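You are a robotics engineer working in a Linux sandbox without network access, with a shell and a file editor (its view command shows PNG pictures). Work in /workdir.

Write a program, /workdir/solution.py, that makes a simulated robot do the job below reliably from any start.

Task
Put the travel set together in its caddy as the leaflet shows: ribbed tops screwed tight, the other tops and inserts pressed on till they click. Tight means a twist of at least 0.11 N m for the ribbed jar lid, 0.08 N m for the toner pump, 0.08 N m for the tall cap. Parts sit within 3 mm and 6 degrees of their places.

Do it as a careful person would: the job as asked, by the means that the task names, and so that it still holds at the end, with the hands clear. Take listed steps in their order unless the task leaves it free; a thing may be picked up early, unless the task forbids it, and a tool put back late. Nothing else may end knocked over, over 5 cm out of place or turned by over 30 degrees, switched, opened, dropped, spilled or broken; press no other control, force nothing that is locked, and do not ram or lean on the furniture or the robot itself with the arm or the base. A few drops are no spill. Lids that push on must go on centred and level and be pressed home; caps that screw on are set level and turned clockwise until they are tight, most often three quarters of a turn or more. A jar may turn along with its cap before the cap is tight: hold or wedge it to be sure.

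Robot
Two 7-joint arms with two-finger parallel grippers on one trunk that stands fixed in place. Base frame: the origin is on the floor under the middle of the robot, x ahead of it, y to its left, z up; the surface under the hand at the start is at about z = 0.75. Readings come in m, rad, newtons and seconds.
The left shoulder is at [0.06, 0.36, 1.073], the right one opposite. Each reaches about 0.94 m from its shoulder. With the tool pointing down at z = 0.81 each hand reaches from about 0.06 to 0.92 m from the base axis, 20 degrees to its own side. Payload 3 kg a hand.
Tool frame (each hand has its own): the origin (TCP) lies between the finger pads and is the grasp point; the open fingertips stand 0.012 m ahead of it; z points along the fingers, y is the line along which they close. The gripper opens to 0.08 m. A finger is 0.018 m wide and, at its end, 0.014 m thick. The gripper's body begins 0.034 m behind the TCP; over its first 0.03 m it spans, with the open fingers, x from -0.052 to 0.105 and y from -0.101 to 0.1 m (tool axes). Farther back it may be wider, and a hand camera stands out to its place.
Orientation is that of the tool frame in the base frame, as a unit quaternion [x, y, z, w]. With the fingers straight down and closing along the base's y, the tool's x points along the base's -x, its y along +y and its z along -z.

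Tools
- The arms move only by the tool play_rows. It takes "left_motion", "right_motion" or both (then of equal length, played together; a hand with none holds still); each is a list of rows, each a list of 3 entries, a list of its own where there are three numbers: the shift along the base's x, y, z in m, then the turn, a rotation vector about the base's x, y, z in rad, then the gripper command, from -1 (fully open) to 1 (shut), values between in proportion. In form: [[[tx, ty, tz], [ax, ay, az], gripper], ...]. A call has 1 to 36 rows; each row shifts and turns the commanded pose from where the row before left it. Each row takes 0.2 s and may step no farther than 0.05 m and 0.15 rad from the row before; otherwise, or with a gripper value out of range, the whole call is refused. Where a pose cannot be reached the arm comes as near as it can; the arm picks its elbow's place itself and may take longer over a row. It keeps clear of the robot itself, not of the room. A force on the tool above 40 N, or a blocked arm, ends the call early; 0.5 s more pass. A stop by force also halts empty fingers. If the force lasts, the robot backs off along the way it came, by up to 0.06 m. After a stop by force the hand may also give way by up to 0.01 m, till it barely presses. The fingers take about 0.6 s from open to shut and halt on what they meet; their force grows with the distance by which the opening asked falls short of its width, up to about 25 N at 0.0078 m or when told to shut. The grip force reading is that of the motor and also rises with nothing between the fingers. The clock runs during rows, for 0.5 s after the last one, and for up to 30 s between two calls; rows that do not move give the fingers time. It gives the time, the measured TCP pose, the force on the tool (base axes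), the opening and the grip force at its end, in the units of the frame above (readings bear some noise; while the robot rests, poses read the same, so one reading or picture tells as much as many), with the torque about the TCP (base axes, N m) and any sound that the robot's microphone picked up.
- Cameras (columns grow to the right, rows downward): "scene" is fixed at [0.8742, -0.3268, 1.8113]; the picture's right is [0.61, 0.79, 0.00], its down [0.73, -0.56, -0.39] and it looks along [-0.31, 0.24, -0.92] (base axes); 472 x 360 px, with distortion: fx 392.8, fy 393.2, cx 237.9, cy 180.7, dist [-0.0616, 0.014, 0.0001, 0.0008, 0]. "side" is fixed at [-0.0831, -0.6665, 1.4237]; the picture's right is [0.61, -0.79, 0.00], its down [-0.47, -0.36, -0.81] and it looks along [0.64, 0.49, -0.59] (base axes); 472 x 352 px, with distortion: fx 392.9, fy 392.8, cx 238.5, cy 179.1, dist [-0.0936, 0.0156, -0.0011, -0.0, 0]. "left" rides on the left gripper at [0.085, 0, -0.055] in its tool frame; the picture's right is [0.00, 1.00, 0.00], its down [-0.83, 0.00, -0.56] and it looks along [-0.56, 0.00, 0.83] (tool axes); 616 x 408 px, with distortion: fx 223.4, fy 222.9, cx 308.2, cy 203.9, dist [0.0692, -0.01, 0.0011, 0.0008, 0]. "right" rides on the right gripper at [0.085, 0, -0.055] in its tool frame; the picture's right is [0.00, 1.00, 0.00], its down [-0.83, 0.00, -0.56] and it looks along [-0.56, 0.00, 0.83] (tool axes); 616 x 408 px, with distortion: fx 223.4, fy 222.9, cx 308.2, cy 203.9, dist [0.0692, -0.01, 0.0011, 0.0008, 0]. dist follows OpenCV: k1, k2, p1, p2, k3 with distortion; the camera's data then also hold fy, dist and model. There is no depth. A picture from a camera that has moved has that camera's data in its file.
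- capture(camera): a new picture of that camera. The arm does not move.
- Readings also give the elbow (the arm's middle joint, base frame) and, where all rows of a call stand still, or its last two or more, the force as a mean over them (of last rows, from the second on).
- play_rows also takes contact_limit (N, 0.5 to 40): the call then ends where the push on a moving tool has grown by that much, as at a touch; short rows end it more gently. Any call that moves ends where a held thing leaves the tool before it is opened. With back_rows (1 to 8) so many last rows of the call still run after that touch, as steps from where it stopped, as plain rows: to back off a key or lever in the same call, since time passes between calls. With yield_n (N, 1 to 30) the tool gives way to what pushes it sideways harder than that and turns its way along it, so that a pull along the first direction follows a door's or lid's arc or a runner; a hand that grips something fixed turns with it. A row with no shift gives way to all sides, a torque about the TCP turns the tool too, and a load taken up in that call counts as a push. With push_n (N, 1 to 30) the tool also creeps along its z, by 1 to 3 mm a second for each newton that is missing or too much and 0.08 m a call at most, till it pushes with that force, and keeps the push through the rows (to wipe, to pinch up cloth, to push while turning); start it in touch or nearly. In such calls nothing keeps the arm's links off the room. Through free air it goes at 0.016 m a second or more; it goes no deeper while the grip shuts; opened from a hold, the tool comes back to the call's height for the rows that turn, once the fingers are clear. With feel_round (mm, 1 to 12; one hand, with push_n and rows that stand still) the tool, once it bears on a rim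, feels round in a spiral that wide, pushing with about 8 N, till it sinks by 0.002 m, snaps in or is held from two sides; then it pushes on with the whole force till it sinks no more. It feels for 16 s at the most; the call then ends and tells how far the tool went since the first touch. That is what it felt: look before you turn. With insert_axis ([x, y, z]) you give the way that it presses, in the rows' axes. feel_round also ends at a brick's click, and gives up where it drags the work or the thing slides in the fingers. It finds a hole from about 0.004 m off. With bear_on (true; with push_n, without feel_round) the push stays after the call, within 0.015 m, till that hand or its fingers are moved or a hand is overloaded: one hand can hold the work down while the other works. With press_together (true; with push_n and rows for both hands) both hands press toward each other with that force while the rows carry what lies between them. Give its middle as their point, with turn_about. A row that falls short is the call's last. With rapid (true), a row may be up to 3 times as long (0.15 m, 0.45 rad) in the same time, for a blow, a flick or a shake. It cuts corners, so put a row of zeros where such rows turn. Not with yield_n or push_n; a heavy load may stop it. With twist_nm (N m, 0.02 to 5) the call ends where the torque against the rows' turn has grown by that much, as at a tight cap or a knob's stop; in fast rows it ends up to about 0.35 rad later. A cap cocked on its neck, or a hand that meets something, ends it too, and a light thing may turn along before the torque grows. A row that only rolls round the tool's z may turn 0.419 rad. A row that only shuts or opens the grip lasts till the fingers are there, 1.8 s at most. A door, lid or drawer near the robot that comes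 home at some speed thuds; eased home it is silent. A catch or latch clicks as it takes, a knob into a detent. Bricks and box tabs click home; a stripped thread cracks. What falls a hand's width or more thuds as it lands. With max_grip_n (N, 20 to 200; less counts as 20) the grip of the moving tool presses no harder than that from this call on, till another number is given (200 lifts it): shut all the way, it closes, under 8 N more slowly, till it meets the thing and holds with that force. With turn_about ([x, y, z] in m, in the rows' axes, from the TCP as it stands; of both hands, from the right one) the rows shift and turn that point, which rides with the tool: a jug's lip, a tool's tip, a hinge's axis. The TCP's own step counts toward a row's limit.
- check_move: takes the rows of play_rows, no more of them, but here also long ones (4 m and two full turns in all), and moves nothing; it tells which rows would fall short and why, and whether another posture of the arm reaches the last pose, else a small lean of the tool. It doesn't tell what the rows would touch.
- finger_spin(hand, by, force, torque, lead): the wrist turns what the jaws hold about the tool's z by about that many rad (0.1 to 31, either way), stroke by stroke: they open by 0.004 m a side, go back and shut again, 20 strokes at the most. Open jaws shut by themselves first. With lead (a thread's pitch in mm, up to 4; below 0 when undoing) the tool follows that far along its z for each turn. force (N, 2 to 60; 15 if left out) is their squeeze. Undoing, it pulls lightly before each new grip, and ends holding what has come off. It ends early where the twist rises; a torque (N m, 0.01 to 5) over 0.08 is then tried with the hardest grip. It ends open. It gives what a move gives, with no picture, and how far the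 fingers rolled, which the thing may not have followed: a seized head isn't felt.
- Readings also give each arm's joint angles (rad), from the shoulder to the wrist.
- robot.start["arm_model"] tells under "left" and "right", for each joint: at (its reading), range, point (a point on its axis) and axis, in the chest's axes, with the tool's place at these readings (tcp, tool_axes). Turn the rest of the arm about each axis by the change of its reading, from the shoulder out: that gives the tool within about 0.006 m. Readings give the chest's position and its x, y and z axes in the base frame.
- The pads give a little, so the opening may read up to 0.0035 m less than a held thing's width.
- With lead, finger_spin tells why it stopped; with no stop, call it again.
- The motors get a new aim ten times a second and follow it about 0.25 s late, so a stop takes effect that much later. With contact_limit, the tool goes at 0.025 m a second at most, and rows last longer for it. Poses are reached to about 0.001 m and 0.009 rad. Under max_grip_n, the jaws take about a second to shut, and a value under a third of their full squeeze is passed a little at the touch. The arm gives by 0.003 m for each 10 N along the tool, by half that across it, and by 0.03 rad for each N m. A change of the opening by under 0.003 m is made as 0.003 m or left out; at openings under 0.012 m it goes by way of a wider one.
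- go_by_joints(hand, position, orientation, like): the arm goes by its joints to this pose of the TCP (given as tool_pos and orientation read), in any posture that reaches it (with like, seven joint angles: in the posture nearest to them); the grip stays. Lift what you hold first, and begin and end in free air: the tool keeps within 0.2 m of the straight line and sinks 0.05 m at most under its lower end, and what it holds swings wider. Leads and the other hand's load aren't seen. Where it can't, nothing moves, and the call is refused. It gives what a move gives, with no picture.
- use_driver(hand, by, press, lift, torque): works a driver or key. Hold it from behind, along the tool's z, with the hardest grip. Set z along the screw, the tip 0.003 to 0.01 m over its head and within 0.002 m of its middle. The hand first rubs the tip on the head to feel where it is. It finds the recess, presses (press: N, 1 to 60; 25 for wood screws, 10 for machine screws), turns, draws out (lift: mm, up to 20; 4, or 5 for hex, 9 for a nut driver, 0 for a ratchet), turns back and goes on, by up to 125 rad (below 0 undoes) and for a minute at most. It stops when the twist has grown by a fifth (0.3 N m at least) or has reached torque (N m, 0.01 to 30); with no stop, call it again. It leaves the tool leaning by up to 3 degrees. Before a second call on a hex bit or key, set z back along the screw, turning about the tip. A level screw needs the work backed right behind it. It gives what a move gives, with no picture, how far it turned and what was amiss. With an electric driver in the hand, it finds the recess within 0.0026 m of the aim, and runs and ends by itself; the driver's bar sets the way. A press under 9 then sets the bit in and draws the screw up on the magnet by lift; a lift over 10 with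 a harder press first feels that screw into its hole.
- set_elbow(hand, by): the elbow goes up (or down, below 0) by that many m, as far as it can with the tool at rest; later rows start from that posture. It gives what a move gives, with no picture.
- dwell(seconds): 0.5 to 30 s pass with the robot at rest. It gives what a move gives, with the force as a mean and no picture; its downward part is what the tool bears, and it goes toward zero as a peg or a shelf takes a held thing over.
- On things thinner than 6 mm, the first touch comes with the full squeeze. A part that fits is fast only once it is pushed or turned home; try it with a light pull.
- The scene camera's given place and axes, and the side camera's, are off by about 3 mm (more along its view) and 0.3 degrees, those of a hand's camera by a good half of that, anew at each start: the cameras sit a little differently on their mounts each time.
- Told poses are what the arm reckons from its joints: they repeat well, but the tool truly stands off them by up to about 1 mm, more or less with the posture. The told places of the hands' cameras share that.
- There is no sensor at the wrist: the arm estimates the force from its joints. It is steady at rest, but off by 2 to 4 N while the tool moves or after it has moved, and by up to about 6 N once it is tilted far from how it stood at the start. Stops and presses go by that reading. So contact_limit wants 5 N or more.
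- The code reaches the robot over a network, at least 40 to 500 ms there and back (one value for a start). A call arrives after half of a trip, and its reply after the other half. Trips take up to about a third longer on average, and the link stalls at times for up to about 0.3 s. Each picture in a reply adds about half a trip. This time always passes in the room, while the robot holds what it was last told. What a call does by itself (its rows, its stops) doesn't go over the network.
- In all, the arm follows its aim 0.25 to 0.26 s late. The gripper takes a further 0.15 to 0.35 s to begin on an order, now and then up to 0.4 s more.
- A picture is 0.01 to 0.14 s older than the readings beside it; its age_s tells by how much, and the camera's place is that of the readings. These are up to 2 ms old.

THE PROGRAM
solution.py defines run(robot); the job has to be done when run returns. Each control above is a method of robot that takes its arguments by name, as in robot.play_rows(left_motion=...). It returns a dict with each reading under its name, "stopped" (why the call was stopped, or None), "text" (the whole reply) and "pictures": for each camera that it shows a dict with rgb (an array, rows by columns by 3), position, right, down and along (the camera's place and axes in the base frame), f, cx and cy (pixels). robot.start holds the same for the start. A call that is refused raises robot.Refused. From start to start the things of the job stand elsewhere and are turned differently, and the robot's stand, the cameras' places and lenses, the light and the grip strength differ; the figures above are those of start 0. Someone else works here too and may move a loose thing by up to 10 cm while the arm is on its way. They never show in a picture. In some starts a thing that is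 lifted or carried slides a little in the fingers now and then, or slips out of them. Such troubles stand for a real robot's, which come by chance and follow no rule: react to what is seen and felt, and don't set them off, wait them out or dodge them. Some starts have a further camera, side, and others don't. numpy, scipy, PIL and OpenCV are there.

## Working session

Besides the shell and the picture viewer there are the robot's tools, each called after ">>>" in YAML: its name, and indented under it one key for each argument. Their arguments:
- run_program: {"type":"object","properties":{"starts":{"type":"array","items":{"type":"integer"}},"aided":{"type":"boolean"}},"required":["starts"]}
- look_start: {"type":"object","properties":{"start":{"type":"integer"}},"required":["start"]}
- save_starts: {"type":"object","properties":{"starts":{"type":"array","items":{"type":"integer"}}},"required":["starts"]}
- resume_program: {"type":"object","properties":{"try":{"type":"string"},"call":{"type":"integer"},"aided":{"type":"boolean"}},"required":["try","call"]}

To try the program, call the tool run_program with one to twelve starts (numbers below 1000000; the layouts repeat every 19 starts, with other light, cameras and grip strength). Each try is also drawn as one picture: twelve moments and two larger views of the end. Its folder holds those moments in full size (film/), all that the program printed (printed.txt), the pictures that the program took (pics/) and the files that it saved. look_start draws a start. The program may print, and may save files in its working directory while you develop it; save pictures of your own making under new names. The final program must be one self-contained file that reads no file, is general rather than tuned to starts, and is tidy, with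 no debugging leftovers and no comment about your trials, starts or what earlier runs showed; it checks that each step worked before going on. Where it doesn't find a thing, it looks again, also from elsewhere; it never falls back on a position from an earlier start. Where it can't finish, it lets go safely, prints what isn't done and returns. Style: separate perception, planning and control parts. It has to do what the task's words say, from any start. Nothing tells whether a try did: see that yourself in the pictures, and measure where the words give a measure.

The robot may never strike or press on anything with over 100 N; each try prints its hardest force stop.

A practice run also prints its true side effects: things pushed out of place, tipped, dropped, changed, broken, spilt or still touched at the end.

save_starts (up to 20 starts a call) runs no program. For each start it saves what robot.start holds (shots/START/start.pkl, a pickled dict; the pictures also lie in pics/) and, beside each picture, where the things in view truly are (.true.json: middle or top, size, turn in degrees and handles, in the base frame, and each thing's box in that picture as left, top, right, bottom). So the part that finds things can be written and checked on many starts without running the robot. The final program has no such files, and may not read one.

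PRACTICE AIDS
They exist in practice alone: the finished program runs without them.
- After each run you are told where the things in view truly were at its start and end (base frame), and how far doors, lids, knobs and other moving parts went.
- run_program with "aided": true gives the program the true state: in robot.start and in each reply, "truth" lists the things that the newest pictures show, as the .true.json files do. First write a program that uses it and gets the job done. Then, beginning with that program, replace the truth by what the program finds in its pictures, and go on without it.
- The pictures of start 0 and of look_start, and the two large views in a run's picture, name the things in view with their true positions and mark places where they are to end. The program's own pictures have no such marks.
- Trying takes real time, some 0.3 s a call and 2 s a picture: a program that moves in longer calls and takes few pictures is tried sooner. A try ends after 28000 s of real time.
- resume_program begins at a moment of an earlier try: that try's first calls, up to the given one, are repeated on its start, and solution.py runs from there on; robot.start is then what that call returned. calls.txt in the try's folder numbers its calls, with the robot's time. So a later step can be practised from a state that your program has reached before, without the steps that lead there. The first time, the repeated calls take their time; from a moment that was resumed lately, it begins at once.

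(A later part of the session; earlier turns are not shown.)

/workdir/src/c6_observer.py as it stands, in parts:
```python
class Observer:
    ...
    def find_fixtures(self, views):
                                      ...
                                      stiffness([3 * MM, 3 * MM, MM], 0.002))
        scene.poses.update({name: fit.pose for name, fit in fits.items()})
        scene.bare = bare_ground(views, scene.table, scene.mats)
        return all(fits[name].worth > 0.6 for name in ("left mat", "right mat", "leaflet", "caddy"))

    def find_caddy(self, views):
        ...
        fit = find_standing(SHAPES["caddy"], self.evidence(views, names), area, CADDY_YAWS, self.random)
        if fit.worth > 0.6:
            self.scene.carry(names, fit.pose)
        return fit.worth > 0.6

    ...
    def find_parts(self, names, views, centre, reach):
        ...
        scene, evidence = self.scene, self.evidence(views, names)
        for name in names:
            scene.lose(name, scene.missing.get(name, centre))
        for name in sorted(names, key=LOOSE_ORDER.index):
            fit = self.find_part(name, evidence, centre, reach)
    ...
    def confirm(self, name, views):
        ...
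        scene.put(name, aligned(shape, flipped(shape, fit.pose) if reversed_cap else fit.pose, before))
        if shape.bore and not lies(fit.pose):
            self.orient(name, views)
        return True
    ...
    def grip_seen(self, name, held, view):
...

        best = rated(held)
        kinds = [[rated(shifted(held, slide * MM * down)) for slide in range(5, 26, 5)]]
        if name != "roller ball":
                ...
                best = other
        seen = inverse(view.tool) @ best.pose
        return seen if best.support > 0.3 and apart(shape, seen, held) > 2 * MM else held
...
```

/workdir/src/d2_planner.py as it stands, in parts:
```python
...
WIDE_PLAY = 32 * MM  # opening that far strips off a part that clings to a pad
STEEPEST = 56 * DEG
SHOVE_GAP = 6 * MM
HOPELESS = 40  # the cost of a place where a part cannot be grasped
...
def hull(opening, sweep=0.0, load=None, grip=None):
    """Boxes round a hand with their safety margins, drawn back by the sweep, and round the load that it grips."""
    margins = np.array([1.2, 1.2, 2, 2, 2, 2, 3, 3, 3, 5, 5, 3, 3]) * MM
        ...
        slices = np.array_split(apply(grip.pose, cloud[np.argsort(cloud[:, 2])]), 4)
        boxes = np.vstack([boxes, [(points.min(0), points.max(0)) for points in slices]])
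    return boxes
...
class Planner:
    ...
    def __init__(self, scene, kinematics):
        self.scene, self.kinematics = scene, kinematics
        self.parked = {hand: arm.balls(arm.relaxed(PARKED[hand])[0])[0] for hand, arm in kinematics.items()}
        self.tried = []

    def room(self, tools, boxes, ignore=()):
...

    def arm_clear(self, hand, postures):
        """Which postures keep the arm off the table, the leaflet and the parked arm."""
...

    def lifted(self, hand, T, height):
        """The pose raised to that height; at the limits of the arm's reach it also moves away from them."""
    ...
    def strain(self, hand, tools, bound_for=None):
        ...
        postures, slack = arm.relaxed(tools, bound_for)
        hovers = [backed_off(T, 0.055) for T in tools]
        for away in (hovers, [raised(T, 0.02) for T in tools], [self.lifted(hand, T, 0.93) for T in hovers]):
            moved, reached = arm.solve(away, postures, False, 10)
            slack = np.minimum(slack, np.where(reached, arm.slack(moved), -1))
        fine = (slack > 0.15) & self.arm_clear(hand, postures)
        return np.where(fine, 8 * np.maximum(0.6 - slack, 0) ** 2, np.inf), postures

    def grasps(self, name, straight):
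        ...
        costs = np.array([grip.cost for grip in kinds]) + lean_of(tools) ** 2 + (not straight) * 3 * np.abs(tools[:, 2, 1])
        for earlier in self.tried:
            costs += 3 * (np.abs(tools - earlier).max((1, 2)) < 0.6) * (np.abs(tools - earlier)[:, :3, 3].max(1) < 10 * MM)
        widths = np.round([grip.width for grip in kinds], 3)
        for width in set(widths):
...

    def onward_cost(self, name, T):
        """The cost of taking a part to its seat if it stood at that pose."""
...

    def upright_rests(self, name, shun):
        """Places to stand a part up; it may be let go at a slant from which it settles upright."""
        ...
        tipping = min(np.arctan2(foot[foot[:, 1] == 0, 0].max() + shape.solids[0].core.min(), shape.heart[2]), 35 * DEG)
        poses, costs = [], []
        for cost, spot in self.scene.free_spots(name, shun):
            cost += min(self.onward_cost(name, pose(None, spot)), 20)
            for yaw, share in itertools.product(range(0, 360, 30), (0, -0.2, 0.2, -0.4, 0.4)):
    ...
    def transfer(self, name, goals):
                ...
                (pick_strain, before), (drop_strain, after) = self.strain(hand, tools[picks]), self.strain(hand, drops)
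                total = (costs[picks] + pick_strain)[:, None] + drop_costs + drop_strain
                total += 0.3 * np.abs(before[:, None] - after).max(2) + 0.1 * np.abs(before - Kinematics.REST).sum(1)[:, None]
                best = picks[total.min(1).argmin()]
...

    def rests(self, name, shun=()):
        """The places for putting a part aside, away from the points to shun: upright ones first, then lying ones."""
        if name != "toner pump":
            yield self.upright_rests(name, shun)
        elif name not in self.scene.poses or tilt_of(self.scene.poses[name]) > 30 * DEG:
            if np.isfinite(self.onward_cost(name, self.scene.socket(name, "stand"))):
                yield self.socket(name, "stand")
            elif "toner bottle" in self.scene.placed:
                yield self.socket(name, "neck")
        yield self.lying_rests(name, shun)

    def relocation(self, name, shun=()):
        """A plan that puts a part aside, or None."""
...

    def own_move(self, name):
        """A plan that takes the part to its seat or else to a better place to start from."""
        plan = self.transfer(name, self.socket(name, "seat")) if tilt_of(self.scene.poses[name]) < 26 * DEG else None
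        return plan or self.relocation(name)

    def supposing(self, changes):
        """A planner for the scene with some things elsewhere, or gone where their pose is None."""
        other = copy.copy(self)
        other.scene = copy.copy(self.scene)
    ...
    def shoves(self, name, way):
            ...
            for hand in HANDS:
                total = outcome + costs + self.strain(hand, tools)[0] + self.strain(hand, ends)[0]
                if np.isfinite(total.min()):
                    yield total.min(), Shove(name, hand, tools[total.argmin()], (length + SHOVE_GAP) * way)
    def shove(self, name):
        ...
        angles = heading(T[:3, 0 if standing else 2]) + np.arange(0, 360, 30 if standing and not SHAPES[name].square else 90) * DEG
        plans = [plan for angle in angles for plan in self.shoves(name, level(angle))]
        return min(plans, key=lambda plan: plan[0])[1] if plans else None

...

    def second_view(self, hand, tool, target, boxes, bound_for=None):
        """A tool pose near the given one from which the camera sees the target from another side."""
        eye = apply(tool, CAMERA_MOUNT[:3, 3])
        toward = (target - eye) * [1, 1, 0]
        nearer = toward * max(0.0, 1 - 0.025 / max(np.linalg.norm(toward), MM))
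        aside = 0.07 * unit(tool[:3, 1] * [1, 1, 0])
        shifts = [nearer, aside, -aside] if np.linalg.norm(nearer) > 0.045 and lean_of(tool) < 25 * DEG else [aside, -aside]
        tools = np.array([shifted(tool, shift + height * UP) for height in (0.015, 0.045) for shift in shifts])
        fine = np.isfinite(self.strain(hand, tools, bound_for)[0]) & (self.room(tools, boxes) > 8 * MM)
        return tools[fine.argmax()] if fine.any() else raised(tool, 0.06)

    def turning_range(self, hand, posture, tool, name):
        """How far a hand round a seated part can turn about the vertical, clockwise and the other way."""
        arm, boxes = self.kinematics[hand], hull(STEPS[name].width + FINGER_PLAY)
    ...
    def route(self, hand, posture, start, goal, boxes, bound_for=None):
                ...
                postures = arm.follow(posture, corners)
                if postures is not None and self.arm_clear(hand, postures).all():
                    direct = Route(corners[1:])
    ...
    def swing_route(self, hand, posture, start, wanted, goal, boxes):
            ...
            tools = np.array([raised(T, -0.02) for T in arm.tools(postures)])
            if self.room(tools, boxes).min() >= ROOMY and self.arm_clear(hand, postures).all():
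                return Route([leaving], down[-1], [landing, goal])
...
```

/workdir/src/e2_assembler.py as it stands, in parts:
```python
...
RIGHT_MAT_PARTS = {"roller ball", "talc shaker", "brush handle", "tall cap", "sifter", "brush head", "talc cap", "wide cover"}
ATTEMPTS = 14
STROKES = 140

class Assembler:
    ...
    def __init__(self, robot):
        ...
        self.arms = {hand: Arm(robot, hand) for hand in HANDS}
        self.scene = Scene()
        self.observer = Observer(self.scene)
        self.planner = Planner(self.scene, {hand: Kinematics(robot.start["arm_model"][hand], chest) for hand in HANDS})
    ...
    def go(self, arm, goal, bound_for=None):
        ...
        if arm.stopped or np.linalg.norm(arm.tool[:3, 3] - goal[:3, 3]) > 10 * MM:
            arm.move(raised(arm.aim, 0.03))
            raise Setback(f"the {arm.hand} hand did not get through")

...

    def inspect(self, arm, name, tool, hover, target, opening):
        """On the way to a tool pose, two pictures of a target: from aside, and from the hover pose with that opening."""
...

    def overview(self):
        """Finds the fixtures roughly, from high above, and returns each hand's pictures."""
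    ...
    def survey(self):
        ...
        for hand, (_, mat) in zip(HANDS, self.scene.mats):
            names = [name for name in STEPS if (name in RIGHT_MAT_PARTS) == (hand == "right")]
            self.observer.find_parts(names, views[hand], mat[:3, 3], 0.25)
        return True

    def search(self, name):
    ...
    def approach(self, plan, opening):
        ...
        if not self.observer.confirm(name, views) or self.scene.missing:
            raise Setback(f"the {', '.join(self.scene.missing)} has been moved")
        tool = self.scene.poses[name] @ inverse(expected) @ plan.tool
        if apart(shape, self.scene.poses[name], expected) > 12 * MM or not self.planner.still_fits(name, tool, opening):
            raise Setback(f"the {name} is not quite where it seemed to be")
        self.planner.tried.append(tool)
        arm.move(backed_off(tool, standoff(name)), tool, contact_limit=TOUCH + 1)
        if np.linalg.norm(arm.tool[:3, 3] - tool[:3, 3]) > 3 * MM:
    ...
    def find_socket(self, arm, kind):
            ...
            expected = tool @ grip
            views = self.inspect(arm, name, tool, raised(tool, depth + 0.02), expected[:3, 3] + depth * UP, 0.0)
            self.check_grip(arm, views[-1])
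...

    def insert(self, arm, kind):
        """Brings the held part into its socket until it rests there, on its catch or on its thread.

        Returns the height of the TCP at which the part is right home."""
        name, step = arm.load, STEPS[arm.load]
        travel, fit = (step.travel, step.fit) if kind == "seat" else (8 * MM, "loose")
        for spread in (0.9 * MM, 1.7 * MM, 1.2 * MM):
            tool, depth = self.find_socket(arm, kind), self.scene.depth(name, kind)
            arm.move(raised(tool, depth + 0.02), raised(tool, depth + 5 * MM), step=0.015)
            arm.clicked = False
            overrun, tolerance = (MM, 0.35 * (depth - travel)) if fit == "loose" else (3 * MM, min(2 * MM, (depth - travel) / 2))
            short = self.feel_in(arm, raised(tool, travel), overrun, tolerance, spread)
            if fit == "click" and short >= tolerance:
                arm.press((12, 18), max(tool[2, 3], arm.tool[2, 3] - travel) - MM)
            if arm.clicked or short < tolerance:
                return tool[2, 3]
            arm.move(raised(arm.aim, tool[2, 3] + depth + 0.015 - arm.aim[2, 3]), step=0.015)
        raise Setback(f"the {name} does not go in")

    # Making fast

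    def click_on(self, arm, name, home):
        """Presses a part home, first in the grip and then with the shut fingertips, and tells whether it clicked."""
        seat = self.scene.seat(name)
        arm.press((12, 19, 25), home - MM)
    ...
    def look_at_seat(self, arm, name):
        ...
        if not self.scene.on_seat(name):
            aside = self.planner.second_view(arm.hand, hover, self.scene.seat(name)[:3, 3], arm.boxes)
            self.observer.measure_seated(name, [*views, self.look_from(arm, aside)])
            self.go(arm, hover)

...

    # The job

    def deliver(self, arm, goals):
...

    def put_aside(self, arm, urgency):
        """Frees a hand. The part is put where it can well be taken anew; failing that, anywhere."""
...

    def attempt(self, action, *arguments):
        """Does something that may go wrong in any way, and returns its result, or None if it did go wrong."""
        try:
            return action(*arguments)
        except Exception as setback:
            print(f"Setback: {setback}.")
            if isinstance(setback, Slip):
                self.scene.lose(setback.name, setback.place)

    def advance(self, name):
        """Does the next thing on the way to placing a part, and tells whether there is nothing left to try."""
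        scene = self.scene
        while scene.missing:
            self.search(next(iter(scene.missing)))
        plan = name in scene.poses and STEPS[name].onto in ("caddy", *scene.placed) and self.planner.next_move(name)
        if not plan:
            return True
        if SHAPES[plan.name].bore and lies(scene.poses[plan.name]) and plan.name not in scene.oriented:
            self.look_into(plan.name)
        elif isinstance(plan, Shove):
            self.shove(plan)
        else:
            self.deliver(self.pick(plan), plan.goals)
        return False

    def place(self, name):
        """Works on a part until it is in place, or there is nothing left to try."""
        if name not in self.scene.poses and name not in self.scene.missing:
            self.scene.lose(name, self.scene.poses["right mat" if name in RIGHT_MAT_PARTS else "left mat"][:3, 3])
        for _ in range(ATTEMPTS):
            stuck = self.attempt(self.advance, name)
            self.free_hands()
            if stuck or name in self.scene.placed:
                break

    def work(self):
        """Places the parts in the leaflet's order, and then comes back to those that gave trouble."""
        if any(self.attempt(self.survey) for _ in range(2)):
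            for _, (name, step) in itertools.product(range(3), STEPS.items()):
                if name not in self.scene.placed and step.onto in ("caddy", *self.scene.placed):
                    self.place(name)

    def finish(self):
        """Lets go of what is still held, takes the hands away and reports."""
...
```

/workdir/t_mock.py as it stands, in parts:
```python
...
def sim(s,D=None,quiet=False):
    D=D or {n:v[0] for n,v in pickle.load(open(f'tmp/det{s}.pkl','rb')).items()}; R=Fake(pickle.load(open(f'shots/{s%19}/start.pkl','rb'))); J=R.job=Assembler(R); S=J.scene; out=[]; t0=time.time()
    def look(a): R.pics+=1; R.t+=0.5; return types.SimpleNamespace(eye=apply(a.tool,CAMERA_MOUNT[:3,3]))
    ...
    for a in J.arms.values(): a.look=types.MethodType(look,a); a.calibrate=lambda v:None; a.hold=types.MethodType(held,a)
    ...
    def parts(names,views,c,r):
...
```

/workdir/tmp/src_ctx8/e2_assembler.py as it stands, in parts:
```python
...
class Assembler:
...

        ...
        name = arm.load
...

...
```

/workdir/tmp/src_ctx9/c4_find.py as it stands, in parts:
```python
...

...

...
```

```bash
cd /workdir && python - <<'E'
from ed import *
between('c6','        best = rated(held)\n','        seen = inverse(view.tool) @ best.pose','''        slid = [rated(shifted(held, slide * MM * down)) for slide in range(5, 26, 5)]
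        swung = [rated(pose(turn([0, angle * DEG, 0]), slide * MM * down) @ held, swinging=0.15)
                 for angle in range(-75, 76, 15) for slide in (0, 7, 16)]
        cocked = [rated(turned_about(held, [side * DEG, angle * DEG, 0], PAD_MIDDLE * UP), 0.1, 0.15)
                  for side in (-15, 15) for angle in range(-45, 46, 15)]
        best = rated(held)
        for fits, margin in [(slid, 0.17), (swung, 0.17), (cocked, 0.3)][:1 if name == "roller ball" else 3]:
            other = max(fits, key=lambda fit: fit.worth)
            distinct = apart(shape, other.pose, best.pose) > 4 * MM or turn_between(other.pose, best.pose) > 8 * DEG
            if other.worth > best.worth + (margin if distinct else 0.45):
                best = other
''')
# clear covers: by touch only
sub('b1','''        self.middle = np.array([0, 0, self.height / 2])
''','''        self.clear = paint[0][0] == "haze"
        self.middle = np.array([0, 0, self.height / 2])
''')
sub('c4','''    A bore is darker than its rim and than the wall. The open end of a clear cap lets more of the table shine through."""''','''    A bore is darker than its rim and than the wall."""''')
sub('c4','''            clear = shape.paint[0][0] == "haze"
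            found.append((wall - disc) @ [0, 3, 1] - 0.2 if clear else (rim + 0.5 * wall - 1.5 * disc)[2] - 0.55)
''','''            found.append((rim + 0.5 * wall - 1.5 * disc)[2] - 0.55)
''')
sub('c4','''    if tilt_of(best.pose) > 45 * DEG:
        return max(best, rated(flipped(shape, best.pose)), key=lambda fit: fit.worth)
    return best''','''    if tilt_of(best.pose) < 45 * DEG:
        return best
    other = rated(flipped(shape, best.pose))
    return other if other.worth > best.worth or shape.clear and not lies(best.pose) else best''')
sub('c6','''        if shape.bore and not lies(fit.pose):
''','''        if shape.bore and not shape.clear and not lies(fit.pose):
''')
# arms
between('d1','    def balls(self, q):','    def solve(','''    def balls(self, q):
        """The middles of balls that enclose the arm from its elbow to its wrist (the first five), and its gripper."""
        points, _, R, p = self.forward(q)
        forearm = [points[:, 3] + t * (points[:, 4] - points[:, 3]) for t in np.linspace(0, 1, 4)]
        on_tool = np.array([(0, 0, -200), (0, 0, -90), (0, -65, -65), (0, 65, -65), (85, 0, -65)]) * MM
        return np.concatenate([np.stack(forearm, 1), p[:, None] + on_tool @ R.transpose(0, 2, 1)], 1)

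    def body(self, posture):
        """The middles and radii of balls that enclose the whole arm, from its base on."""
        balls, shoulder = self.balls(posture)[0], self.points[0]
        lower = [shoulder - 0.24 * UP, shoulder - 0.12 * UP, shoulder, (shoulder + balls[0]) / 2]
        return np.vstack([lower, balls]), np.r_[0.085, 0.085, 0.11, 0.09, self.BALLS]

''')
sub('d1','BALLS = np.array([0.09, 0.08, 0.08, 0.075, 0.065, 0.125])','BALLS = np.array([0.09, 0.08, 0.08, 0.075, 0.068, 0.06, 0.055, 0.055, 0.04])')
sub('d2','''        self.parked = {hand: arm.balls(arm.relaxed(PARKED[hand])[0])[0] for hand, arm in kinematics.items()}
        self.tried = []
''','''        self.parked = {hand: arm.body(arm.relaxed(PARKED[hand])[0]) for hand, arm in kinematics.items()}
        self.failures = []
''')
between('d2','    def arm_clear(','    def lifted(','''    def arm_room(self, hand, postures):
        """How far the arm stays from the parked arm, the table and the larger things in each posture."""
        balls, radii = self.kinematics[hand].balls(postures), Kinematics.BALLS
        other, other_radii = self.parked[HANDS[hand == "left"]]
        gaps = [(np.linalg.norm(balls[:, :, None] - other, axis=3) - other_radii).min(2) - radii - 0.01,
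                balls[:, :5, 2] - radii[:5] - TABLE - 0.03]
        gaps += [shape.distance(apply(inverse(T), balls[:, :5])) - radii[:5] for shape, T in self.scene.things() if shape.reach > 0.04]
        return np.hstack(gaps).min(1)

    def passable(self, hand, postures):
        """Whether the arm stays clear on its way, or at least comes no nearer to anything than it is at first."""
        room = self.arm_room(hand, postures)
        return room.min() > min(room[0], 0) - 3 * MM

    def distrust(self, name, hand):
        """The cost of using a hand again whose plans for a part have failed."""
        return 1.5 * sum(plan.name == name and plan.hand == hand for plan in self.failures)

''')
sub('d2','''        hovers = [backed_off(T, 0.055) for T in tools]
''','''        hovers, room = [backed_off(T, 0.055) for T in tools], self.arm_room(hand, postures)
''')
sub('d2','''            slack = np.minimum(slack, np.where(reached, arm.slack(moved), -1))
        fine = (slack > 0.15) & self.arm_clear(hand, postures)
        return np.where(fine, 8 * np.maximum(0.6 - slack, 0) ** 2, np.inf), postures
''','''            slack, room = np.minimum(slack, np.where(reached, arm.slack(moved), -1)), np.minimum(room, self.arm_room(hand, moved))
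        costs = 8 * np.maximum(0.6 - slack, 0) ** 2 + crowding(np.minimum(room, ROOMY))
        return np.where(slack > 0.15, costs, np.inf), postures
''')
sub('d2','''        for earlier in self.tried:
            costs += 3 * (np.abs(tools - earlier).max((1, 2)) < 0.6) * (np.abs(tools - earlier)[:, :3, 3].max(1) < 10 * MM)
''','''        for gaps in (np.abs(tools - plan.tool) for plan in self.failures):
            costs += 3 * (gaps.max((1, 2)) < 0.6) * (gaps[:, :3, 3].max(1) < 12 * MM)
''')
sub('d2','''                total = (costs[picks] + pick_strain)[:, None] + drop_costs + drop_strain
''','''                total = (costs[picks] + pick_strain)[:, None] + drop_costs + drop_strain + self.distrust(name, hand)
''')
sub('d2','''                total = outcome + costs + self.strain(hand, tools)[0] + self.strain(hand, ends)[0]
''','''                total = outcome + costs + self.strain(hand, tools)[0] + self.strain(hand, ends)[0] + self.distrust(name, hand)
''')
sub('d2','''                if postures is not None and self.arm_clear(hand, postures).all():''','''                if postures is not None and self.passable(hand, postures):''')
sub('d2','''            if self.room(tools, boxes).min() >= ROOMY and self.arm_clear(hand, postures).all():''','''            if self.room(tools, boxes).min() >= ROOMY and self.passable(hand, np.vstack([up, postures, down])):''')
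# load boxes
sub('d2','''    """Boxes round a hand with their safety margins, drawn back by the sweep, and round the load that it grips."""''','''    """Boxes round a hand with their safety margins, drawn back by the sweep, and round a load that may yet sag."""''')
sub('d2','''[(points.min(0), points.max(0)) for points in slices]''','''[(points.min(0), points.max(0) + SAG * UP) for points in slices]''')
sub('d2','''STEEPEST = 56 * DEG
''','''SAG = 14 * MM
HOVER = 27 * MM  # a part that has slid down as far as it can is still clear
STEEPEST = 56 * DEG
''')
# seat open?
between('d2','    def onward_cost(','    def upright_rests(','''    def seating_hands(self, name):
        """The hands that can reach a part's seat and have room there."""
        tools = self.releases(name, standing_grips(name, True)[2 * (name == "roller ball") - (name == "roller ball")], self.socket(name, "seat"))[0]
        return [hand for hand in HANDS if len(tools) and np.isfinite(self.strain(hand, tools)[0]).any()]

    def onward_cost(self, name, T, hands):
        """The cost for one of the hands of taking a part from above if it stood at that pose."""
        return self.grasp_costs(name, spun(T, 12) @ inverse(standing_grips(name, True)[0].pose), hands).min()

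''')
E
grep -n "onward_cost" src/*.py
```

```text
src/d2_planner.py:236:    def onward_cost(self, name, T, hands):
src/d2_planner.py:247:            cost += min(self.onward_cost(name, pose(None, spot)), 20)
src/d2_planner.py:316:            if np.isfinite(self.onward_cost(name, self.scene.socket(name, "stand"))):
```

```bash
cd /workdir && python - <<'E'
from ed import *
between('d2','    def seating_hands(','    def onward_cost(','''    def seating_hands(self, name):
        """The hands that reach a part's seat and have room there."""
        tools = np.vstack([self.releases(name, grip, self.socket(name, "seat"))[0] for grip in standing_grips(name, True)])
        return [hand for hand in HANDS if len(tools) and np.isfinite(self.strain(hand, tools)[0]).any()]

''')
sub('d2','''        poses, costs = [], []
        for cost, spot in self.scene.free_spots(name, shun):
            cost += min(self.onward_cost(name, pose(None, spot)), 20)''','''        poses, costs, hands = [], [], self.seating_hands(name) or HANDS
        for cost, spot in self.scene.free_spots(name, shun):
            cost += min(self.onward_cost(name, pose(None, spot), hands), 20)''')
between('d2','    def rests(self, name','    def relocation(','''    def rests(self, name, shun=()):
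        """The places for putting a part aside, away from the points to shun: upright ones first, then lying ones."""
        if name != "toner pump":
            yield self.upright_rests(name, shun)
        elif name not in self.scene.poses or tilt_of(self.scene.poses[name]) > 30 * DEG:
            if np.isfinite(self.onward_cost(name, self.scene.socket(name, "stand"), self.seating_hands(name) or HANDS)):
                yield self.socket(name, "stand")
            if "toner bottle" in self.scene.placed:
                yield self.socket(name, "neck")
        yield self.lying_rests(name, shun)

''')
between('d2','    def own_move(','    def supposing(','''    def own_move(self, name):
        """If the part's seat is free, a plan that takes it there or else to a better place to start from."""
        if not self.seating_hands(name):
            return None
        plan = self.transfer(name, self.socket(name, "seat")) if tilt_of(self.scene.poses[name]) < 26 * DEG else None
        return plan or self.relocation(name)

''')
sub('d2','''        plans = [plan for angle in angles for plan in self.shoves(name, level(angle))]
''','''        plans = [plan for angle in angles for plan in self.shoves(name, level(angle))] if self.seating_hands(name) else []
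''')
between('d2','    def second_view(','    def turning_range(','''    def second_view(self, hand, tool, target, boxes, bound_for=None):
        """A tool pose near the given one from which the camera sees the target from another side, or None."""
        toward = (target - apply(tool, CAMERA_MOUNT[:3, 3])) * [1, 1, 0]
        nearer = toward * max(0.0, 1 - 0.025 / max(np.linalg.norm(toward), MM))
        best = [nearer] * bool(np.linalg.norm(nearer) > 0.045 and lean_of(tool) < 25 * DEG)
        wide, narrow = ([size * level(heading(tool[:3, 1]) + way * DEG) for way in ways]
                        for size, ways in ((0.07, (0, 180)), (0.045, (0, 180, 45, 135, 225, 315))))
        tools = np.array([shifted(tool, shift + height * UP) for shifts in (best + wide, narrow)
                          for height in (0.01, 0.04, 0.07) for shift in shifts])
        fine = np.isfinite(self.strain(hand, tools, bound_for)[0]) & (self.room(tools, boxes) > 8 * MM)
        return tools[fine.argmax()] if fine.any() else None

''')
# arm
sub('e1','''        self.opening, self.clicked, self.parked = 0.08, False, False
''','''        self.opening, self.clicked, self.parked, self.trail = 0.08, False, False, []
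''')
sub('e1','''        self.width, self.stopped = reply[f"{self.hand}_width"], reply.get("stopped")
''','''        self.width, self.stopped, self.time = reply[f"{self.hand}_width"], reply.get("stopped"), reply["time_s"]
''')
sub('e1','''        self.stopped = None
        try:''','''        self.stopped, self.trail = None, poses
        try:''')
sub('e1','''    def swing(self, goal, posture):''','''    def back_out(self):
        """Goes back a little along the rows that were last played."""
        reached = np.argmin([np.linalg.norm(T[:3, 3] - self.tool[:3, 3]) + 0.1 * turn_between(T, self.tool) for T in self.trail])
        self.move(*self.trail[max(reached - 3, 0):reached][::-1])

    def swing(self, goal, posture):''')
sub('e1','''        self.aim = self.tool
        return True
''','''        self.aim, self.trail = self.tool, [self.tool]
        return True
''')
sub('e1','''class Slip(Setback):''','''class Surprise(Setback):
    """A thing is not where it was thought to be, which is no fault of the plan."""


class Slip(Setback):''')
# assembler
sub('e2','''            arm.move(raised(arm.aim, 0.03))
            raise Setback(f"the {arm.hand} hand did not get through")''','''            arm.back_out()
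            raise Setback(f"the {arm.hand} hand did not get through")''')
between('e2','    def inspect(','    def overview(','''    def look_from_aside(self, arm, hover, target, boxes, bound_for=None):
        """A picture of a target from beside a hover pose, in a list that is empty if there is no room for that."""
        aside = self.planner.second_view(arm.hand, hover, target, boxes, bound_for)
        return [] if aside is None else [self.look_from(arm, aside, bound_for)]

    def inspect(self, arm, name, tool, hover, target, opening):
        """On the way to a tool pose, pictures of a target: from aside, and from the hover pose with that opening."""
        views = self.look_from_aside(arm, hover, target, np.vstack([arm.boxes, hull(opening)]), tool)
        arm.opening = opening
        views.append(self.look_from(arm, hover, tool))
        self.observer.check_neighbours(views, name)
        return views

''')
sub('e2','''            aside = self.planner.second_view(arm.hand, hover, self.scene.seat(name)[:3, 3], arm.boxes)
            self.observer.measure_seated(name, [*views, self.look_from(arm, aside)])
''','''            self.observer.measure_seated(name, views + self.look_from_aside(arm, hover, self.scene.seat(name)[:3, 3], arm.boxes))
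''')
sub('e2','''            raise Setback(f"the {', '.join(self.scene.missing)} has been moved")''','''            raise Surprise(f"the {', '.join(self.scene.missing)} has been moved")''')
sub('e2','''            raise Setback(f"the {name} is not quite where it seemed to be")
        self.planner.tried.append(tool)
''','''            raise Surprise(f"the {name} is not quite where it seemed to be")
''')
sub('e2','raised(tool, depth + 0.02), expected','raised(tool, depth + HOVER), expected')
between('e2','    def insert(self','    # Making fast','''    def insert(self, arm, kind):
        """Brings the held part into its socket until it rests there, on its catch or on its thread.

        Returns the height of the TCP at which the part is right home."""
        name, step = arm.load, STEPS[arm.load]
        travel, fit = (step.travel, step.fit) if kind == "seat" else (8 * MM, "loose")
        for spread in (0.9 * MM, 1.7 * MM, 1.2 * MM):
            tool, depth = self.find_socket(arm, kind), self.scene.depth(name, kind)
            arm.move(raised(tool, depth + 0.02), raised(tool, depth + 5 * MM), step=0.015)
            arm.clicked = False
            overrun, tolerance = (MM, 0.35 * (depth - travel)) if fit == "loose" else (3 * MM, min(2 * MM, (depth - travel) / 2))
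            short = self.feel_in(arm, raised(tool, travel), overrun, tolerance, spread)
            upside_down = SHAPES[name].clear and short > depth - travel - 4 * MM
            if fit == "click" and short >= tolerance and not upside_down:
                arm.press((12, 18), max(tool[2, 3], arm.tool[2, 3] - travel) - MM)
            if arm.clicked or short < tolerance:
                return tool[2, 3]
            arm.move(raised(arm.aim, arm.tool[2, 3] + depth + 0.01 - arm.aim[2, 3]), step=0.015)
            if upside_down:
                arm.grip = Grip(flipped(SHAPES[name], arm.grip.pose), arm.grip.width)
                raise Surprise(f"the {name} is upside down")
        raise Setback(f"the {name} does not go in")

''')
E
python - <<'E'
from logv import *
print(SHAPES['wide cover'].heart,SHAPES['narrow cover'].heart)
E
```

```text
[-0.    0.    0.01] [-0.    0.    0.01]
```

```bash
cd /workdir && python - <<'E'
from ed import *
between('e2','    def put_aside(','    def attempt(','''    def put_aside(self, arm):
        """Puts the held part where it can well be taken anew; failing that, on any free spot."""
        name = arm.load
        for goals in itertools.chain(self.planner.rests(name), [None]):
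            goals = goals or self.planner.rests_as_held(name, (arm.aim @ arm.grip.pose)[:3, :3])
            if self.planner.release(arm.hand, arm.posture, name, arm.grip, goals) is not None:
                self.attempt(self.deliver, arm, goals)
            if not arm.load:
                break

    def lower(self, arm):
        """The last resort for freeing a hand: the part is let go on whatever is under it."""
        start = arm.aim
        arm.move(raised(start, TABLE - start[2, 3]), step=5 * MM, contact_limit=TOUCH)
        self.scene.lose(arm.load, arm.tool[:3, 3])
        arm.let_go(min(arm.grip.width + FINGER_PLAY, 0.08))
        arm.move(start)

    def free_hands(self):
        for arm, means in itertools.product(self.arms.values(), (self.put_aside, self.put_aside, self.lower)):
            if arm.load:
                self.attempt(means, arm)

''')
between('e2','    def attempt(','    def finish(','''    def attempt(self, action, *arguments):
        """Does something that may go wrong in any way, and tells whether it went through."""
        try:
            action(*arguments)
        except Exception as setback:
            print(f"Setback: {setback}.")
            if isinstance(setback, Slip):
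                self.scene.lose(setback.name, setback.place)
            return False
        return True

    def carry_out(self, plan):
        scene, name, shape = self.scene, plan.name, SHAPES[plan.name]
        if shape.bore and not shape.clear and lies(scene.poses[name]) and name not in scene.oriented:
            self.look_into(name)
        elif isinstance(plan, Shove):
            self.shove(plan)
        elif plan.goals.kind == "seat" and STEPS[name].fit != "loose" and scene.on_socket(name):
            self.fasten_where_it_is(plan)
        else:
            self.deliver(self.pick(plan), plan.goals)

    def advance(self, name):
        """Does the next thing on the way to placing a part. A plan that fails is remembered."""
        scene = self.scene
        if name not in scene.poses and name not in scene.missing:
            scene.lose(name, scene.poses["right mat" if name in RIGHT_MAT_PARTS else "left mat"][:3, 3])
        while scene.missing:
            self.search(next(iter(scene.missing)))
        plan = name in scene.poses and self.planner.next_move(name)
        if not plan:
            raise Setback(f"the {name} is not to be {'reached' if name in scene.poses else 'found'}")
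        try:
            self.carry_out(plan)
        except Setback as setback:
            self.planner.failures += [plan] * (not isinstance(setback, Surprise))
            raise

    def due(self, name):
        """Whether a part still has to be placed, its carrier is in place and there is time left."""
        ready = name not in self.scene.placed and STEPS[name].onto in ("caddy", *self.scene.placed)
        return ready and max(arm.time for arm in self.arms.values()) - self.start_time < PATIENCE

    def place(self, name):
        """Works on a part until it is in place. After some setbacks in a row, the whole table is looked over anew."""
        setbacks = 0
        for _ in range(ATTEMPTS):
            if not self.due(name):
                break
            if setbacks and setbacks % 3 == 0:
                self.attempt(self.survey)
            setbacks = 0 if self.attempt(self.advance, name) else setbacks + 1
            self.free_hands()

    def work(self):
        """Places the parts in the leaflet's order, and then comes back to those that gave trouble."""
        if any(self.attempt(self.survey) for _ in range(2)):
            for _, name in itertools.product(range(3), STEPS):
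                self.place(name)

''')
sub('e2','''ATTEMPTS = 14
''','''ATTEMPTS = 16
PATIENCE = 2700  # s
''')
sub('e2','''        self.scene = Scene()
''','''        self.scene, self.start_time = Scene(), robot.start["time_s"]
''')
sub('e2','''            names = [name for name in STEPS if (name in RIGHT_MAT_PARTS) == (hand == "right")]
            self.observer.find_parts(names, views[hand], mat[:3, 3], 0.25)
        return True
''','''            names = [name for name in STEPS if (name in RIGHT_MAT_PARTS) == (hand == "right") and name not in self.scene.placed]
            self.observer.find_parts(names, views[hand], mat[:3, 3], 0.25)
''')
sub('e2','''    # The job
''','''    def fasten_where_it_is(self, plan):
        """Makes a part fast that already rests on its catch or its thread; lifting it might take its carrier along."""
        name, seat = plan.name, self.scene.seat(plan.name)
        arm, _ = self.approach(plan, self.planner.opening(name, plan.tool, plan.grip.width))
        self.grip_seated(arm, name, np.r_[seat[:2, 3], self.scene.poses[name][2, 3]])
        self.fasten(arm, name, seat[2, 3] + STEPS[name].hold)

    # The job
''')
sub('c6','''        for name in names:
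            scene.lose(name, scene.missing.get(name, centre))
''','''        for name in names:
            scene.lose(name, scene.poses[name][:3, 3] if name in scene.poses else scene.missing.get(name, centre))
''')
sub('c6','''        scene.poses.update({name: fit.pose for name, fit in fits.items()})
        scene.bare = bare_ground(views, scene.table, scene.mats)
        return all(fits[name].worth > 0.6 for name in ("left mat", "right mat", "leaflet", "caddy"))
''','''        if scene.placed:
            del fits["caddy"]
        scene.poses.update({name: fit.pose for name, fit in fits.items()})
        scene.bare = bare_ground(views, scene.table, scene.mats)
        return all(fit.worth > 0.6 for name, fit in fits.items() if name not in ("basket", "pump stand"))
''')
E
grep -n "def overview" -A26 src/e2_assembler.py
```

```text
89:    def overview(self):
90-        """Finds the fixtures roughly, from high above, and returns each hand's pictures."""
91-        views = {hand: [] for hand in HANDS}
92-        for attempt in range(2):
93-            for hand, places in OVERVIEWS.items():
94-                arm, axes = self.use(hand), pointing_down(0, 10 * DEG)
95-                views[hand].append(self.look_from(arm, pose(axes, np.array([*places[attempt], 1.17]) - axes @ CAMERA_MOUNT[:3, 3])))
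96-                arm.calibrate(views[hand])
97-            if self.observer.find_fixtures(views["left"] + views["right"]):
98-                return views
99-        raise Setback("the caddy, the mats or the leaflet are not to be seen")
100-
101-    def survey(self):
102-        """Finds everything on the table. Each part is looked for round its usual mat first."""
103-        views = self.overview()
104-        for hand in HANDS:
105-            views[hand] += self.look_around(self.use(hand), self.scene.poses[f"{hand} mat"][:3, 3], ROUND_A_MAT)
106-            self.arms[hand].calibrate(views[hand])
107-        self.observer.find_fixtures(views["left"] + views["right"])
108-        for hand, (_, mat) in zip(HANDS, self.scene.mats):
109-            names = [name for name in STEPS if (name in RIGHT_MAT_PARTS) == (hand == "right") and name not in self.scene.placed]
110-            self.observer.find_parts(names, views[hand], mat[:3, 3], 0.25)
111-
112-    def search(self, name):
113-        """Looks for a missing part: first where it was last seen, then over both mats."""
114-        place = self.scene.missing[name]
115-        near, far = self.nearest_first(place)
```

```bash
cd /workdir && python - <<'E'
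from ed import *
between('e2','    def attempt(','    def carry_out(','''    def attempt(self, action, *arguments):
        """Does something that may go wrong in any way, and returns its result, or None if it did go wrong."""
        try:
            return action(*arguments)
        except Exception as setback:
            print(f"Setback: {setback}.")
            if isinstance(setback, Slip):
                self.scene.lose(setback.name, setback.place)

''')
between('e2','    def advance(','    def finish(','''    def advance(self, name):
        """Does the next thing on the way to placing a part, and tells whether there was one. Failed plans are noted."""
        scene = self.scene
        if name not in scene.poses and name not in scene.missing:
            scene.lose(name, scene.poses["right mat" if name in RIGHT_MAT_PARTS else "left mat"][:3, 3])
        while scene.missing:
            self.search(next(iter(scene.missing)))
        plan = name in scene.poses and self.planner.next_move(name)
        try:
            if plan:
                self.carry_out(plan)
        except Setback as setback:
            self.planner.failures += [plan] * (not isinstance(setback, Surprise))
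            raise
        return bool(plan)

    def due(self, name):
        """Whether a part still has to be placed, its carrier is in place and there is time left."""
        ready = name not in self.scene.placed and STEPS[name].onto in ("caddy", *self.scene.placed)
        return ready and max(arm.time for arm in self.arms.values()) - self.start_time < PATIENCE

    def pursue(self, name):
        """Works on a part until it is in place, there is nothing left to try or the setbacks pile up."""
        outcomes = []
        while self.due(name) and False not in outcomes and outcomes.count(None) < SETBACKS and len(outcomes) < MOVES:
            outcomes.append(self.attempt(self.advance, name))
            self.free_hands()

    def place(self, name):
        """Places a part; if that does not succeed, the whole table is looked over anew for a second go."""
        self.pursue(name)
        if self.due(name):
            self.attempt(self.survey)
            self.pursue(name)

    def work(self):
        """Places the parts in the leaflet's order, and then comes back to those that gave trouble."""
        if any(self.attempt(self.survey) for _ in range(2)):
            for _, name in itertools.product(range(3), STEPS):
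                self.place(name)

''')
sub('e2','''ATTEMPTS = 16
''','''MOVES, SETBACKS = 14, 5  # in one go at a part
''')
sub('e2','''            self.observer.find_parts(names, views[hand], mat[:3, 3], 0.25)
''','''            self.observer.find_parts(names, views[hand], mat[:3, 3], 0.25)
        return True
''')
sub('e2','''                arm, axes = self.use(hand), pointing_down(0, 10 * DEG)
''','''                arm, axes = self.use(hand), pointing_down(0, 10 * DEG)
                arm.opening = 0.08
''')
between('e1','    def calibrate(','    def play(','''    def calibrate(self, views):
        """Learns the camera's place and colours from pictures of the mats taken with the fingers wide open,
        unless it has done so from more pictures before."""
        if len(views) > self.samples:
            mount, support = find_mount(views)
            self.mount, self.gain, self.samples = mount if support > 0.3 else self.mount, colour_gain(views), len(views)
        for view in views:
            view.recalibrate(self.mount, self.gain)

''')
sub('e1','''        self.mount, self.gain, self.offsets = CAMERA_MOUNT, np.ones(3, np.float32), []''','''        self.mount, self.gain, self.samples, self.offsets = CAMERA_MOUNT, np.ones(3, np.float32), 0, []''')
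sub('c6','''        if fit.worth > 0.6:
            self.scene.carry(names, fit.pose)
''','''        turned_round = self.scene.placed and fit.pose[:3, 0] @ self.scene.poses["caddy"][:3, 0] < 0
        if fit.worth > 0.6:
            self.scene.carry(names, fit.pose @ pose(turn(np.pi * UP)) if turned_round else fit.pose)
''')
E
python - <<'E'
from logv import *
R=Run('33_13')
st=pickle.load(open('shots/13/start.pkl','rb')); chest=pose(np.array(st['chest axes']).T,st['chest position'])
K={h:Kinematics(st['arm_model'][h],chest) for h in HANDS}
e0=[e for e in R.ops('next_move') if e['call']<585][-1]; P=Planner(R.scene(e0),K)
for e in R.log:
    if e['op']=='call' and e.get('call') in (584,586,450,456):
        o=e['reply']; h='left' if e['call']>500 else 'right'
        q=np.array(o[h+'_joint angles']); print(e['call'],P.arm_room(h,q)*1000)
        if h=='left':
            b=K[h].balls(q)[0]; ob,orr=P.parked['right']; print(((np.linalg.norm(b[:,None]-ob,axis=2)-orr-Kinematics.BALLS[:,None])[:,:4]*1000).round().T)
p=P.next_move('roller ball'); print(p.hand,p.tool.round(2),p.goals.kind)
E
```

```text
450 [-10.61]
456 [-10.67]
584 [-11.78]
[[532. 418. 298. 190. 149.  77.  77.  79. 159.]
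 [463. 347. 225. 116.  63.  32.  47.  49. 136.]
 [385. 272. 155.  58.  -2.  35.  62.  64. 142.]
 [370. 273. 182. 128.  87. 177. 206. 211. 270.]]
586 [-9.97]
[[546. 433. 314. 209. 171.  94.  92.  92. 169.]
 [475. 360. 238. 129.  79.  35.  47.  48. 136.]
 [396. 281. 162.  59.   0.  22.  48.  49. 130.]
 [378. 276. 178. 113.  70. 154. 184. 188. 250.]]
left [[ 0.87  0.5   0.    0.25]
 [ 0.5  -0.87  0.   -0.24]
 [ 0.    0.   -1.    0.77]
 [ 0.    0.    0.    1.  ]] seat
```

```bash
cd /workdir && sed -i 's/np.r_\[0.085, 0.085, 0.11, 0.09, self.BALLS\]/np.r_[0.09, 0.09, 0.125, 0.095, self.BALLS]/' src/d1_kinematics.py && bash mock_all.sh
```

```text
0 cpu 19 t 857 pics 108 jumps 8   balm cap:l 87>0f w20 5cm | toner pump:r 90>0s w27 16cm | THE TRAVEL SET IS COMPLETE.
2 cpu 13 t 784 pics 103 jumps 3   toner pump:r 89>0s w27 6cm | THE TRAVEL SET IS COMPLETE.
3 cpu 21 t 898 pics 109 jumps 10   toner pump:r 90>0s w27 3cm | narrow cover:l 91>90f w26 14cm | narrow cover:r 90>0f w26 2cm | THE TRAVEL SET IS COMPLETE.
4 cpu 33 t 924 pics 115 jumps 6   brush handle:r 91>90f w54 9cm | brush handle:r 90>0f w23 14cm | toner bottle:l 71>0f w35 9cm | toner pump:l 90>90f w3 13cm | toner pump:l 90>0s w27 9cm | THE TRAVEL SET IS COMPLETE.
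5 cpu 60 t 931 pics 115 jumps 7   wide cover:r 63>90f w32 16cm | wide cover:r 90>0f w32 6cm | balm cap:l 0>0f w20 9cm | toner pump:l 87>90f w3 23cm | toner pump:l 90>0s w27 16cm | THE TRAVEL SET IS COMPLETE.
7 cpu 20 t 927 pics 109 jumps 5   slow jar lid 113 | toner pump:l 89>90f w3 31cm | toner pump:r 90>0s w27 21cm | talc cap:r 0>0f w37 9cm | THE TRAVEL SET IS COMPLETE.
9 cpu 42 t 951 pics 115 jumps 9   roller bottle:l 89>90f w34 11cm | roller bottle:r 90>0f w34 3cm | sifter:r 0>0f w32 7cm | toner pump:l 89>90f w27 24cm | toner pump:l 90>0s w27 23cm | THE TRAVEL SET IS COMPLETE.
10 cpu 15 t 824 pics 106 jumps 4   toner pump:l 90>90f w27 6cm | toner pump:r 90>0s w27 12cm | THE TRAVEL SET IS COMPLETE.
11 cpu 45 t 906 pics 111 jumps 7   brush handle:r 50>0f w23 34cm | balm cap:l 87>0f w20 7cm | toner pump:l 90>0s w27 5cm | THE TRAVEL SET IS COMPLETE.
12 cpu 20 t 908 pics 112 jumps 6   tight balm cap 0.5 | roller bottle:l 68>0f w34 15cm | tight roller bottle 0.7 | toner pump:l 84>90f w27 16cm | toner pump:l 90>90f w27 5cm | toner pump:l 90>0s w27 22cm | THE TRAVEL SET IS COMPLETE.
13 cpu 25 t 918 pics 118 jumps 10   brush handle:r 90>90f w54 34cm | brush handle:r 90>0f w23 11cm | brush head:r 0>0f w31 15cm | wide cover:r 0>0f w32 19cm | toner pump:l 91>90f w27 9cm | toner pump:l 90>0s w27 12cm | THE TRAVEL SET IS COMPLETE.
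14 cpu 17 t 840 pics 109 jumps 5   roller ball:r 0>0f w20 23cm | tight roller ball 0.1 | ball holder:l 15>0f w26 4cm | toner pump:l 88>0s w27 26cm | THE TRAVEL SET IS COMPLETE.
15 cpu 23 t 877 pics 110 jumps 7   tight square jar 0.4 | toner pump:l 103>90f w27 14cm | toner pump:l 90>0n w27 39cm | pump button:l 0>0f w18 12cm | narrow cover:l 15>0f w26 16cm | THE TRAVEL SET IS COMPLETE.
16 cpu 28 t 870 pics 108 jumps 5   balm cap:l 85>0f w20 5cm | toner pump:l 89>0s w27 13cm | THE TRAVEL SET IS COMPLETE.
17 cpu 30 t 940 pics 114 jumps 7   lip balm:r 90>90f w19 56cm | lip balm:r 90>0f w19 2cm | balm cap:l 87>0f w20 20cm | toner pump:r 89>0s w27 7cm | slow toner pump 91 | THE TRAVEL SET IS COMPLETE.
18 cpu 14 t 817 pics 103 jumps 3   toner pump:l 94>0s w27 5cm | THE TRAVEL SET IS COMPLETE.
20 cpu 15 t 843 pics 106 jumps 4   toner pump:l 89>90f w3 14cm | toner pump:l 90>0s w27 19cm | THE TRAVEL SET IS COMPLETE.
25 cpu 46 t 900 pics 112 jumps 5   toner bottle:l 0>0f w35 23cm | tight square jar 1.7 | talc shaker:r 58>0f w38 36cm | toner pump:l 90>0s w27 5cm | narrow cover:l 89>0f w26 15cm | THE TRAVEL SET IS COMPLETE.
27 cpu 26 t 922 pics 109 jumps 8   tight square jar 1.8 | toner pump:l 88>90f w27 23cm | toner pump:r 90>0s w27 20cm | slow toner pump 91 | narrow cover:l 89>0f w26 5cm | THE TRAVEL SET IS COMPLETE.
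```

```bash
cd /workdir && cat > t_mock2.py <<'E'
from t_mock import *
for s in map(int,sys.argv[1:]):
    D={n:v[0] for n,v in pickle.load(open(f'tmp/det{s}.pkl','rb')).items()}
    for n in ('wide cover','narrow cover'):
        if tilt_of(D[n])<5*DEG: D[n]=turned_about(D[n],[np.pi,0,0],apply(D[n],SHAPES[n].middle))
    sim(s,D)
E
export OMP_NUM_THREADS=1 OPENBLAS_NUM_THREADS=1
(python t_mock2.py 0 13 18 > tmp/o1 2>&1 & python t_mock2.py 2 10 12 > tmp/o2 2>&1; wait); cat tmp/o1 tmp/o2 | cut -c1-700; cat src/*.py z_dev.py > solution.py; cp -r src tmp/src_ctx10
```

```text
Still running in the background as job /tmp/bash_jobs.1000/5b2b28ae230f (pid 9111).
```

```bash
cd /workdir && cat tmp/o1 tmp/o2 | cut -c1-900; ps aux | grep t_mock | head
```

```text
0 cpu 145 t 952 pics 140 jumps 11 LEFT ['narrow cover']  balm cap:l 87>0f w20 5cm | toner pump:r 90>0s w27 16cm | SHOVE narrow cover | SHOVE narrow cover | SHOVE narrow cover | SHOVE narrow cover | SHOVE narrow cover | SHOVE narrow cover | SHOVE narrow cover | SHOVE narrow cover | SHOVE narrow cover | SHOVE narrow cover | SHOVE narrow cover | SHOVE narrow cover | SHOVE narrow cover | SHOVE narrow cover | SHOVE narrow cover | SHOVE narrow cover | SHOVE narrow cover | SHOVE narrow cover | SHOVE narrow cover | SHOVE narrow cover | SHOVE narrow cover | SHOVE narrow cover | SHOVE narrow cover | SHOVE narrow cover | SHOVE narrow cover | SHOVE narrow cover | SHOVE narrow cover | SHOVE narrow cover | SHOVE narrow cover | SHOVE narrow cover | SHOVE narrow cover | SHOVE narrow cover | SHOVE narrow cover | SHOVE narrow cover | SHOVE narrow cover | SHOVE narrow cover | SHOVE narrow cover | SHOVE nar
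agent     9244  0.0  0.0   4320  2628 ?        S    11:25   0:00 grep t_mock
```

```bash
cd /workdir && kill -- -$(cat /tmp/bash_jobs.1000/5b2b28ae230f/pid); cat > t_flip.py <<'E'
"""can each part be brought to its seat from upside down and from lying?"""
from lib import *
use('a_','b1','b2','b3','b4','b5','c1','c2','c3','c4','c5','c6','d1','d2')
s=int(sys.argv[1]); names=sys.argv[2:] or list(STEPS)
st=pickle.load(open(f'shots/{s%19}/start.pkl','rb')); chest=pose(np.array(st['chest axes']).T,st['chest position'])
K={h:Kinematics(st['arm_model'][h],chest) for h in HANDS}; D={n:v[0] for n,v in pickle.load(open(f'tmp/det{s}.pkl','rb')).items()}
for name in names:
    if name in('roller ball','toner pump'): continue
    sh=SHAPES[name]; out=[]
    for slant,yaw in ((np.pi,0),(np.pi/2,0.3),(np.pi/2,2.0)):
        S=Scene(); S.poses.update({n:D[n] for n in FIXTURES}); S.table,S.bare=pickle.load(open(f'tmp/bare{s}.pkl','rb')); P=Planner(S,K)
        for n in carriers(name)[:0:-1]: S.put(n,S.seat(n)); S.placed.append(n)
        S.put(name,resting(sh,D['right mat'][:3,3]*[1,1,0]+MAT*UP,yaw,slant)); seq=[]
        for _ in range(5):
            p=P.own_move(name)
            if p is None: seq.append('NONE'); break
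            if p.goals.kind=='seat': break
            T=P.release(p.hand,Kinematics.REST,name,p.grip,p.goals)@p.grip.pose
            seq.append('%.0f(w%.0f h%.0f l%.0f)'%(tilt_of(T)/DEG,p.grip.width*1000,apply(inverse(p.grip.pose),PAD_MIDDLE*UP)[2]*1000,lean_of(p.tool)/DEG))
            if tilt_of(T)<30*DEG: T=upright(T); T[2,3]=floor_under(T[:3,3],S.mats)
            S.put(name,T)
        out.append(' '.join(seq))
    print(name,' || '.join(out),flush=True)
E
export OMP_NUM_THREADS=1 OPENBLAS_NUM_THREADS=1; timeout 500 python t_flip.py 0
```

```text
brush handle 90(w23 h5 l45) 0(w23 h35 l50) || 10(w23 h35 l40) || 0(w23 h35 l50)
lip balm NONE || 9(w19 h29 l45) || 4(w19 h29 l50)
square jar NONE || 7(w47 h30 l45) || 0(w47 h30 l55)
brush head NONE || 14(w32 h12 l45) || 14(w32 h12 l50)
cream refill NONE || 6(w33 h45 l40) || 0(w33 h45 l50)
wide cover NONE || 14(w32 h17 l45) || 7(w32 h17 l50)
balm cap NONE || 14(w20 h16 l45) || 14(w20 h16 l50)
jar lid NONE || 14(w48 h16 l45) || 7(w48 h16 l30)
talc shaker 90(w38 h12 l45) 0(w38 h42 l50) || 6(w38 h42 l40) || 0(w38 h42 l50)
roller bottle 90(w34 h12 l45) 0(w34 h42 l50) || 6(w34 h42 l40) || 0(w34 h42 l50)
toner bottle 90(w35 h27 l45) 0(w35 h57 l50) || 0(w35 h57 l40) || 0(w35 h57 l45)
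sifter NONE || 14(w32 h17 l45) || 7(w32 h17 l50)
ball holder NONE || 14(w26 h19 l45) || 7(w26 h19 l50)
talc cap NONE || 14(w37 h15 l45) || 7(w37 h15 l55)
pump button NONE || 14(w17 h13 l45) || 14(w17 h13 l50)
tall cap NONE || 14(w34 h26 l40) || 7(w34 h26 l50)
narrow cover NONE || 14(w26 h17 l45) || 7(w26 h17 l50)
```

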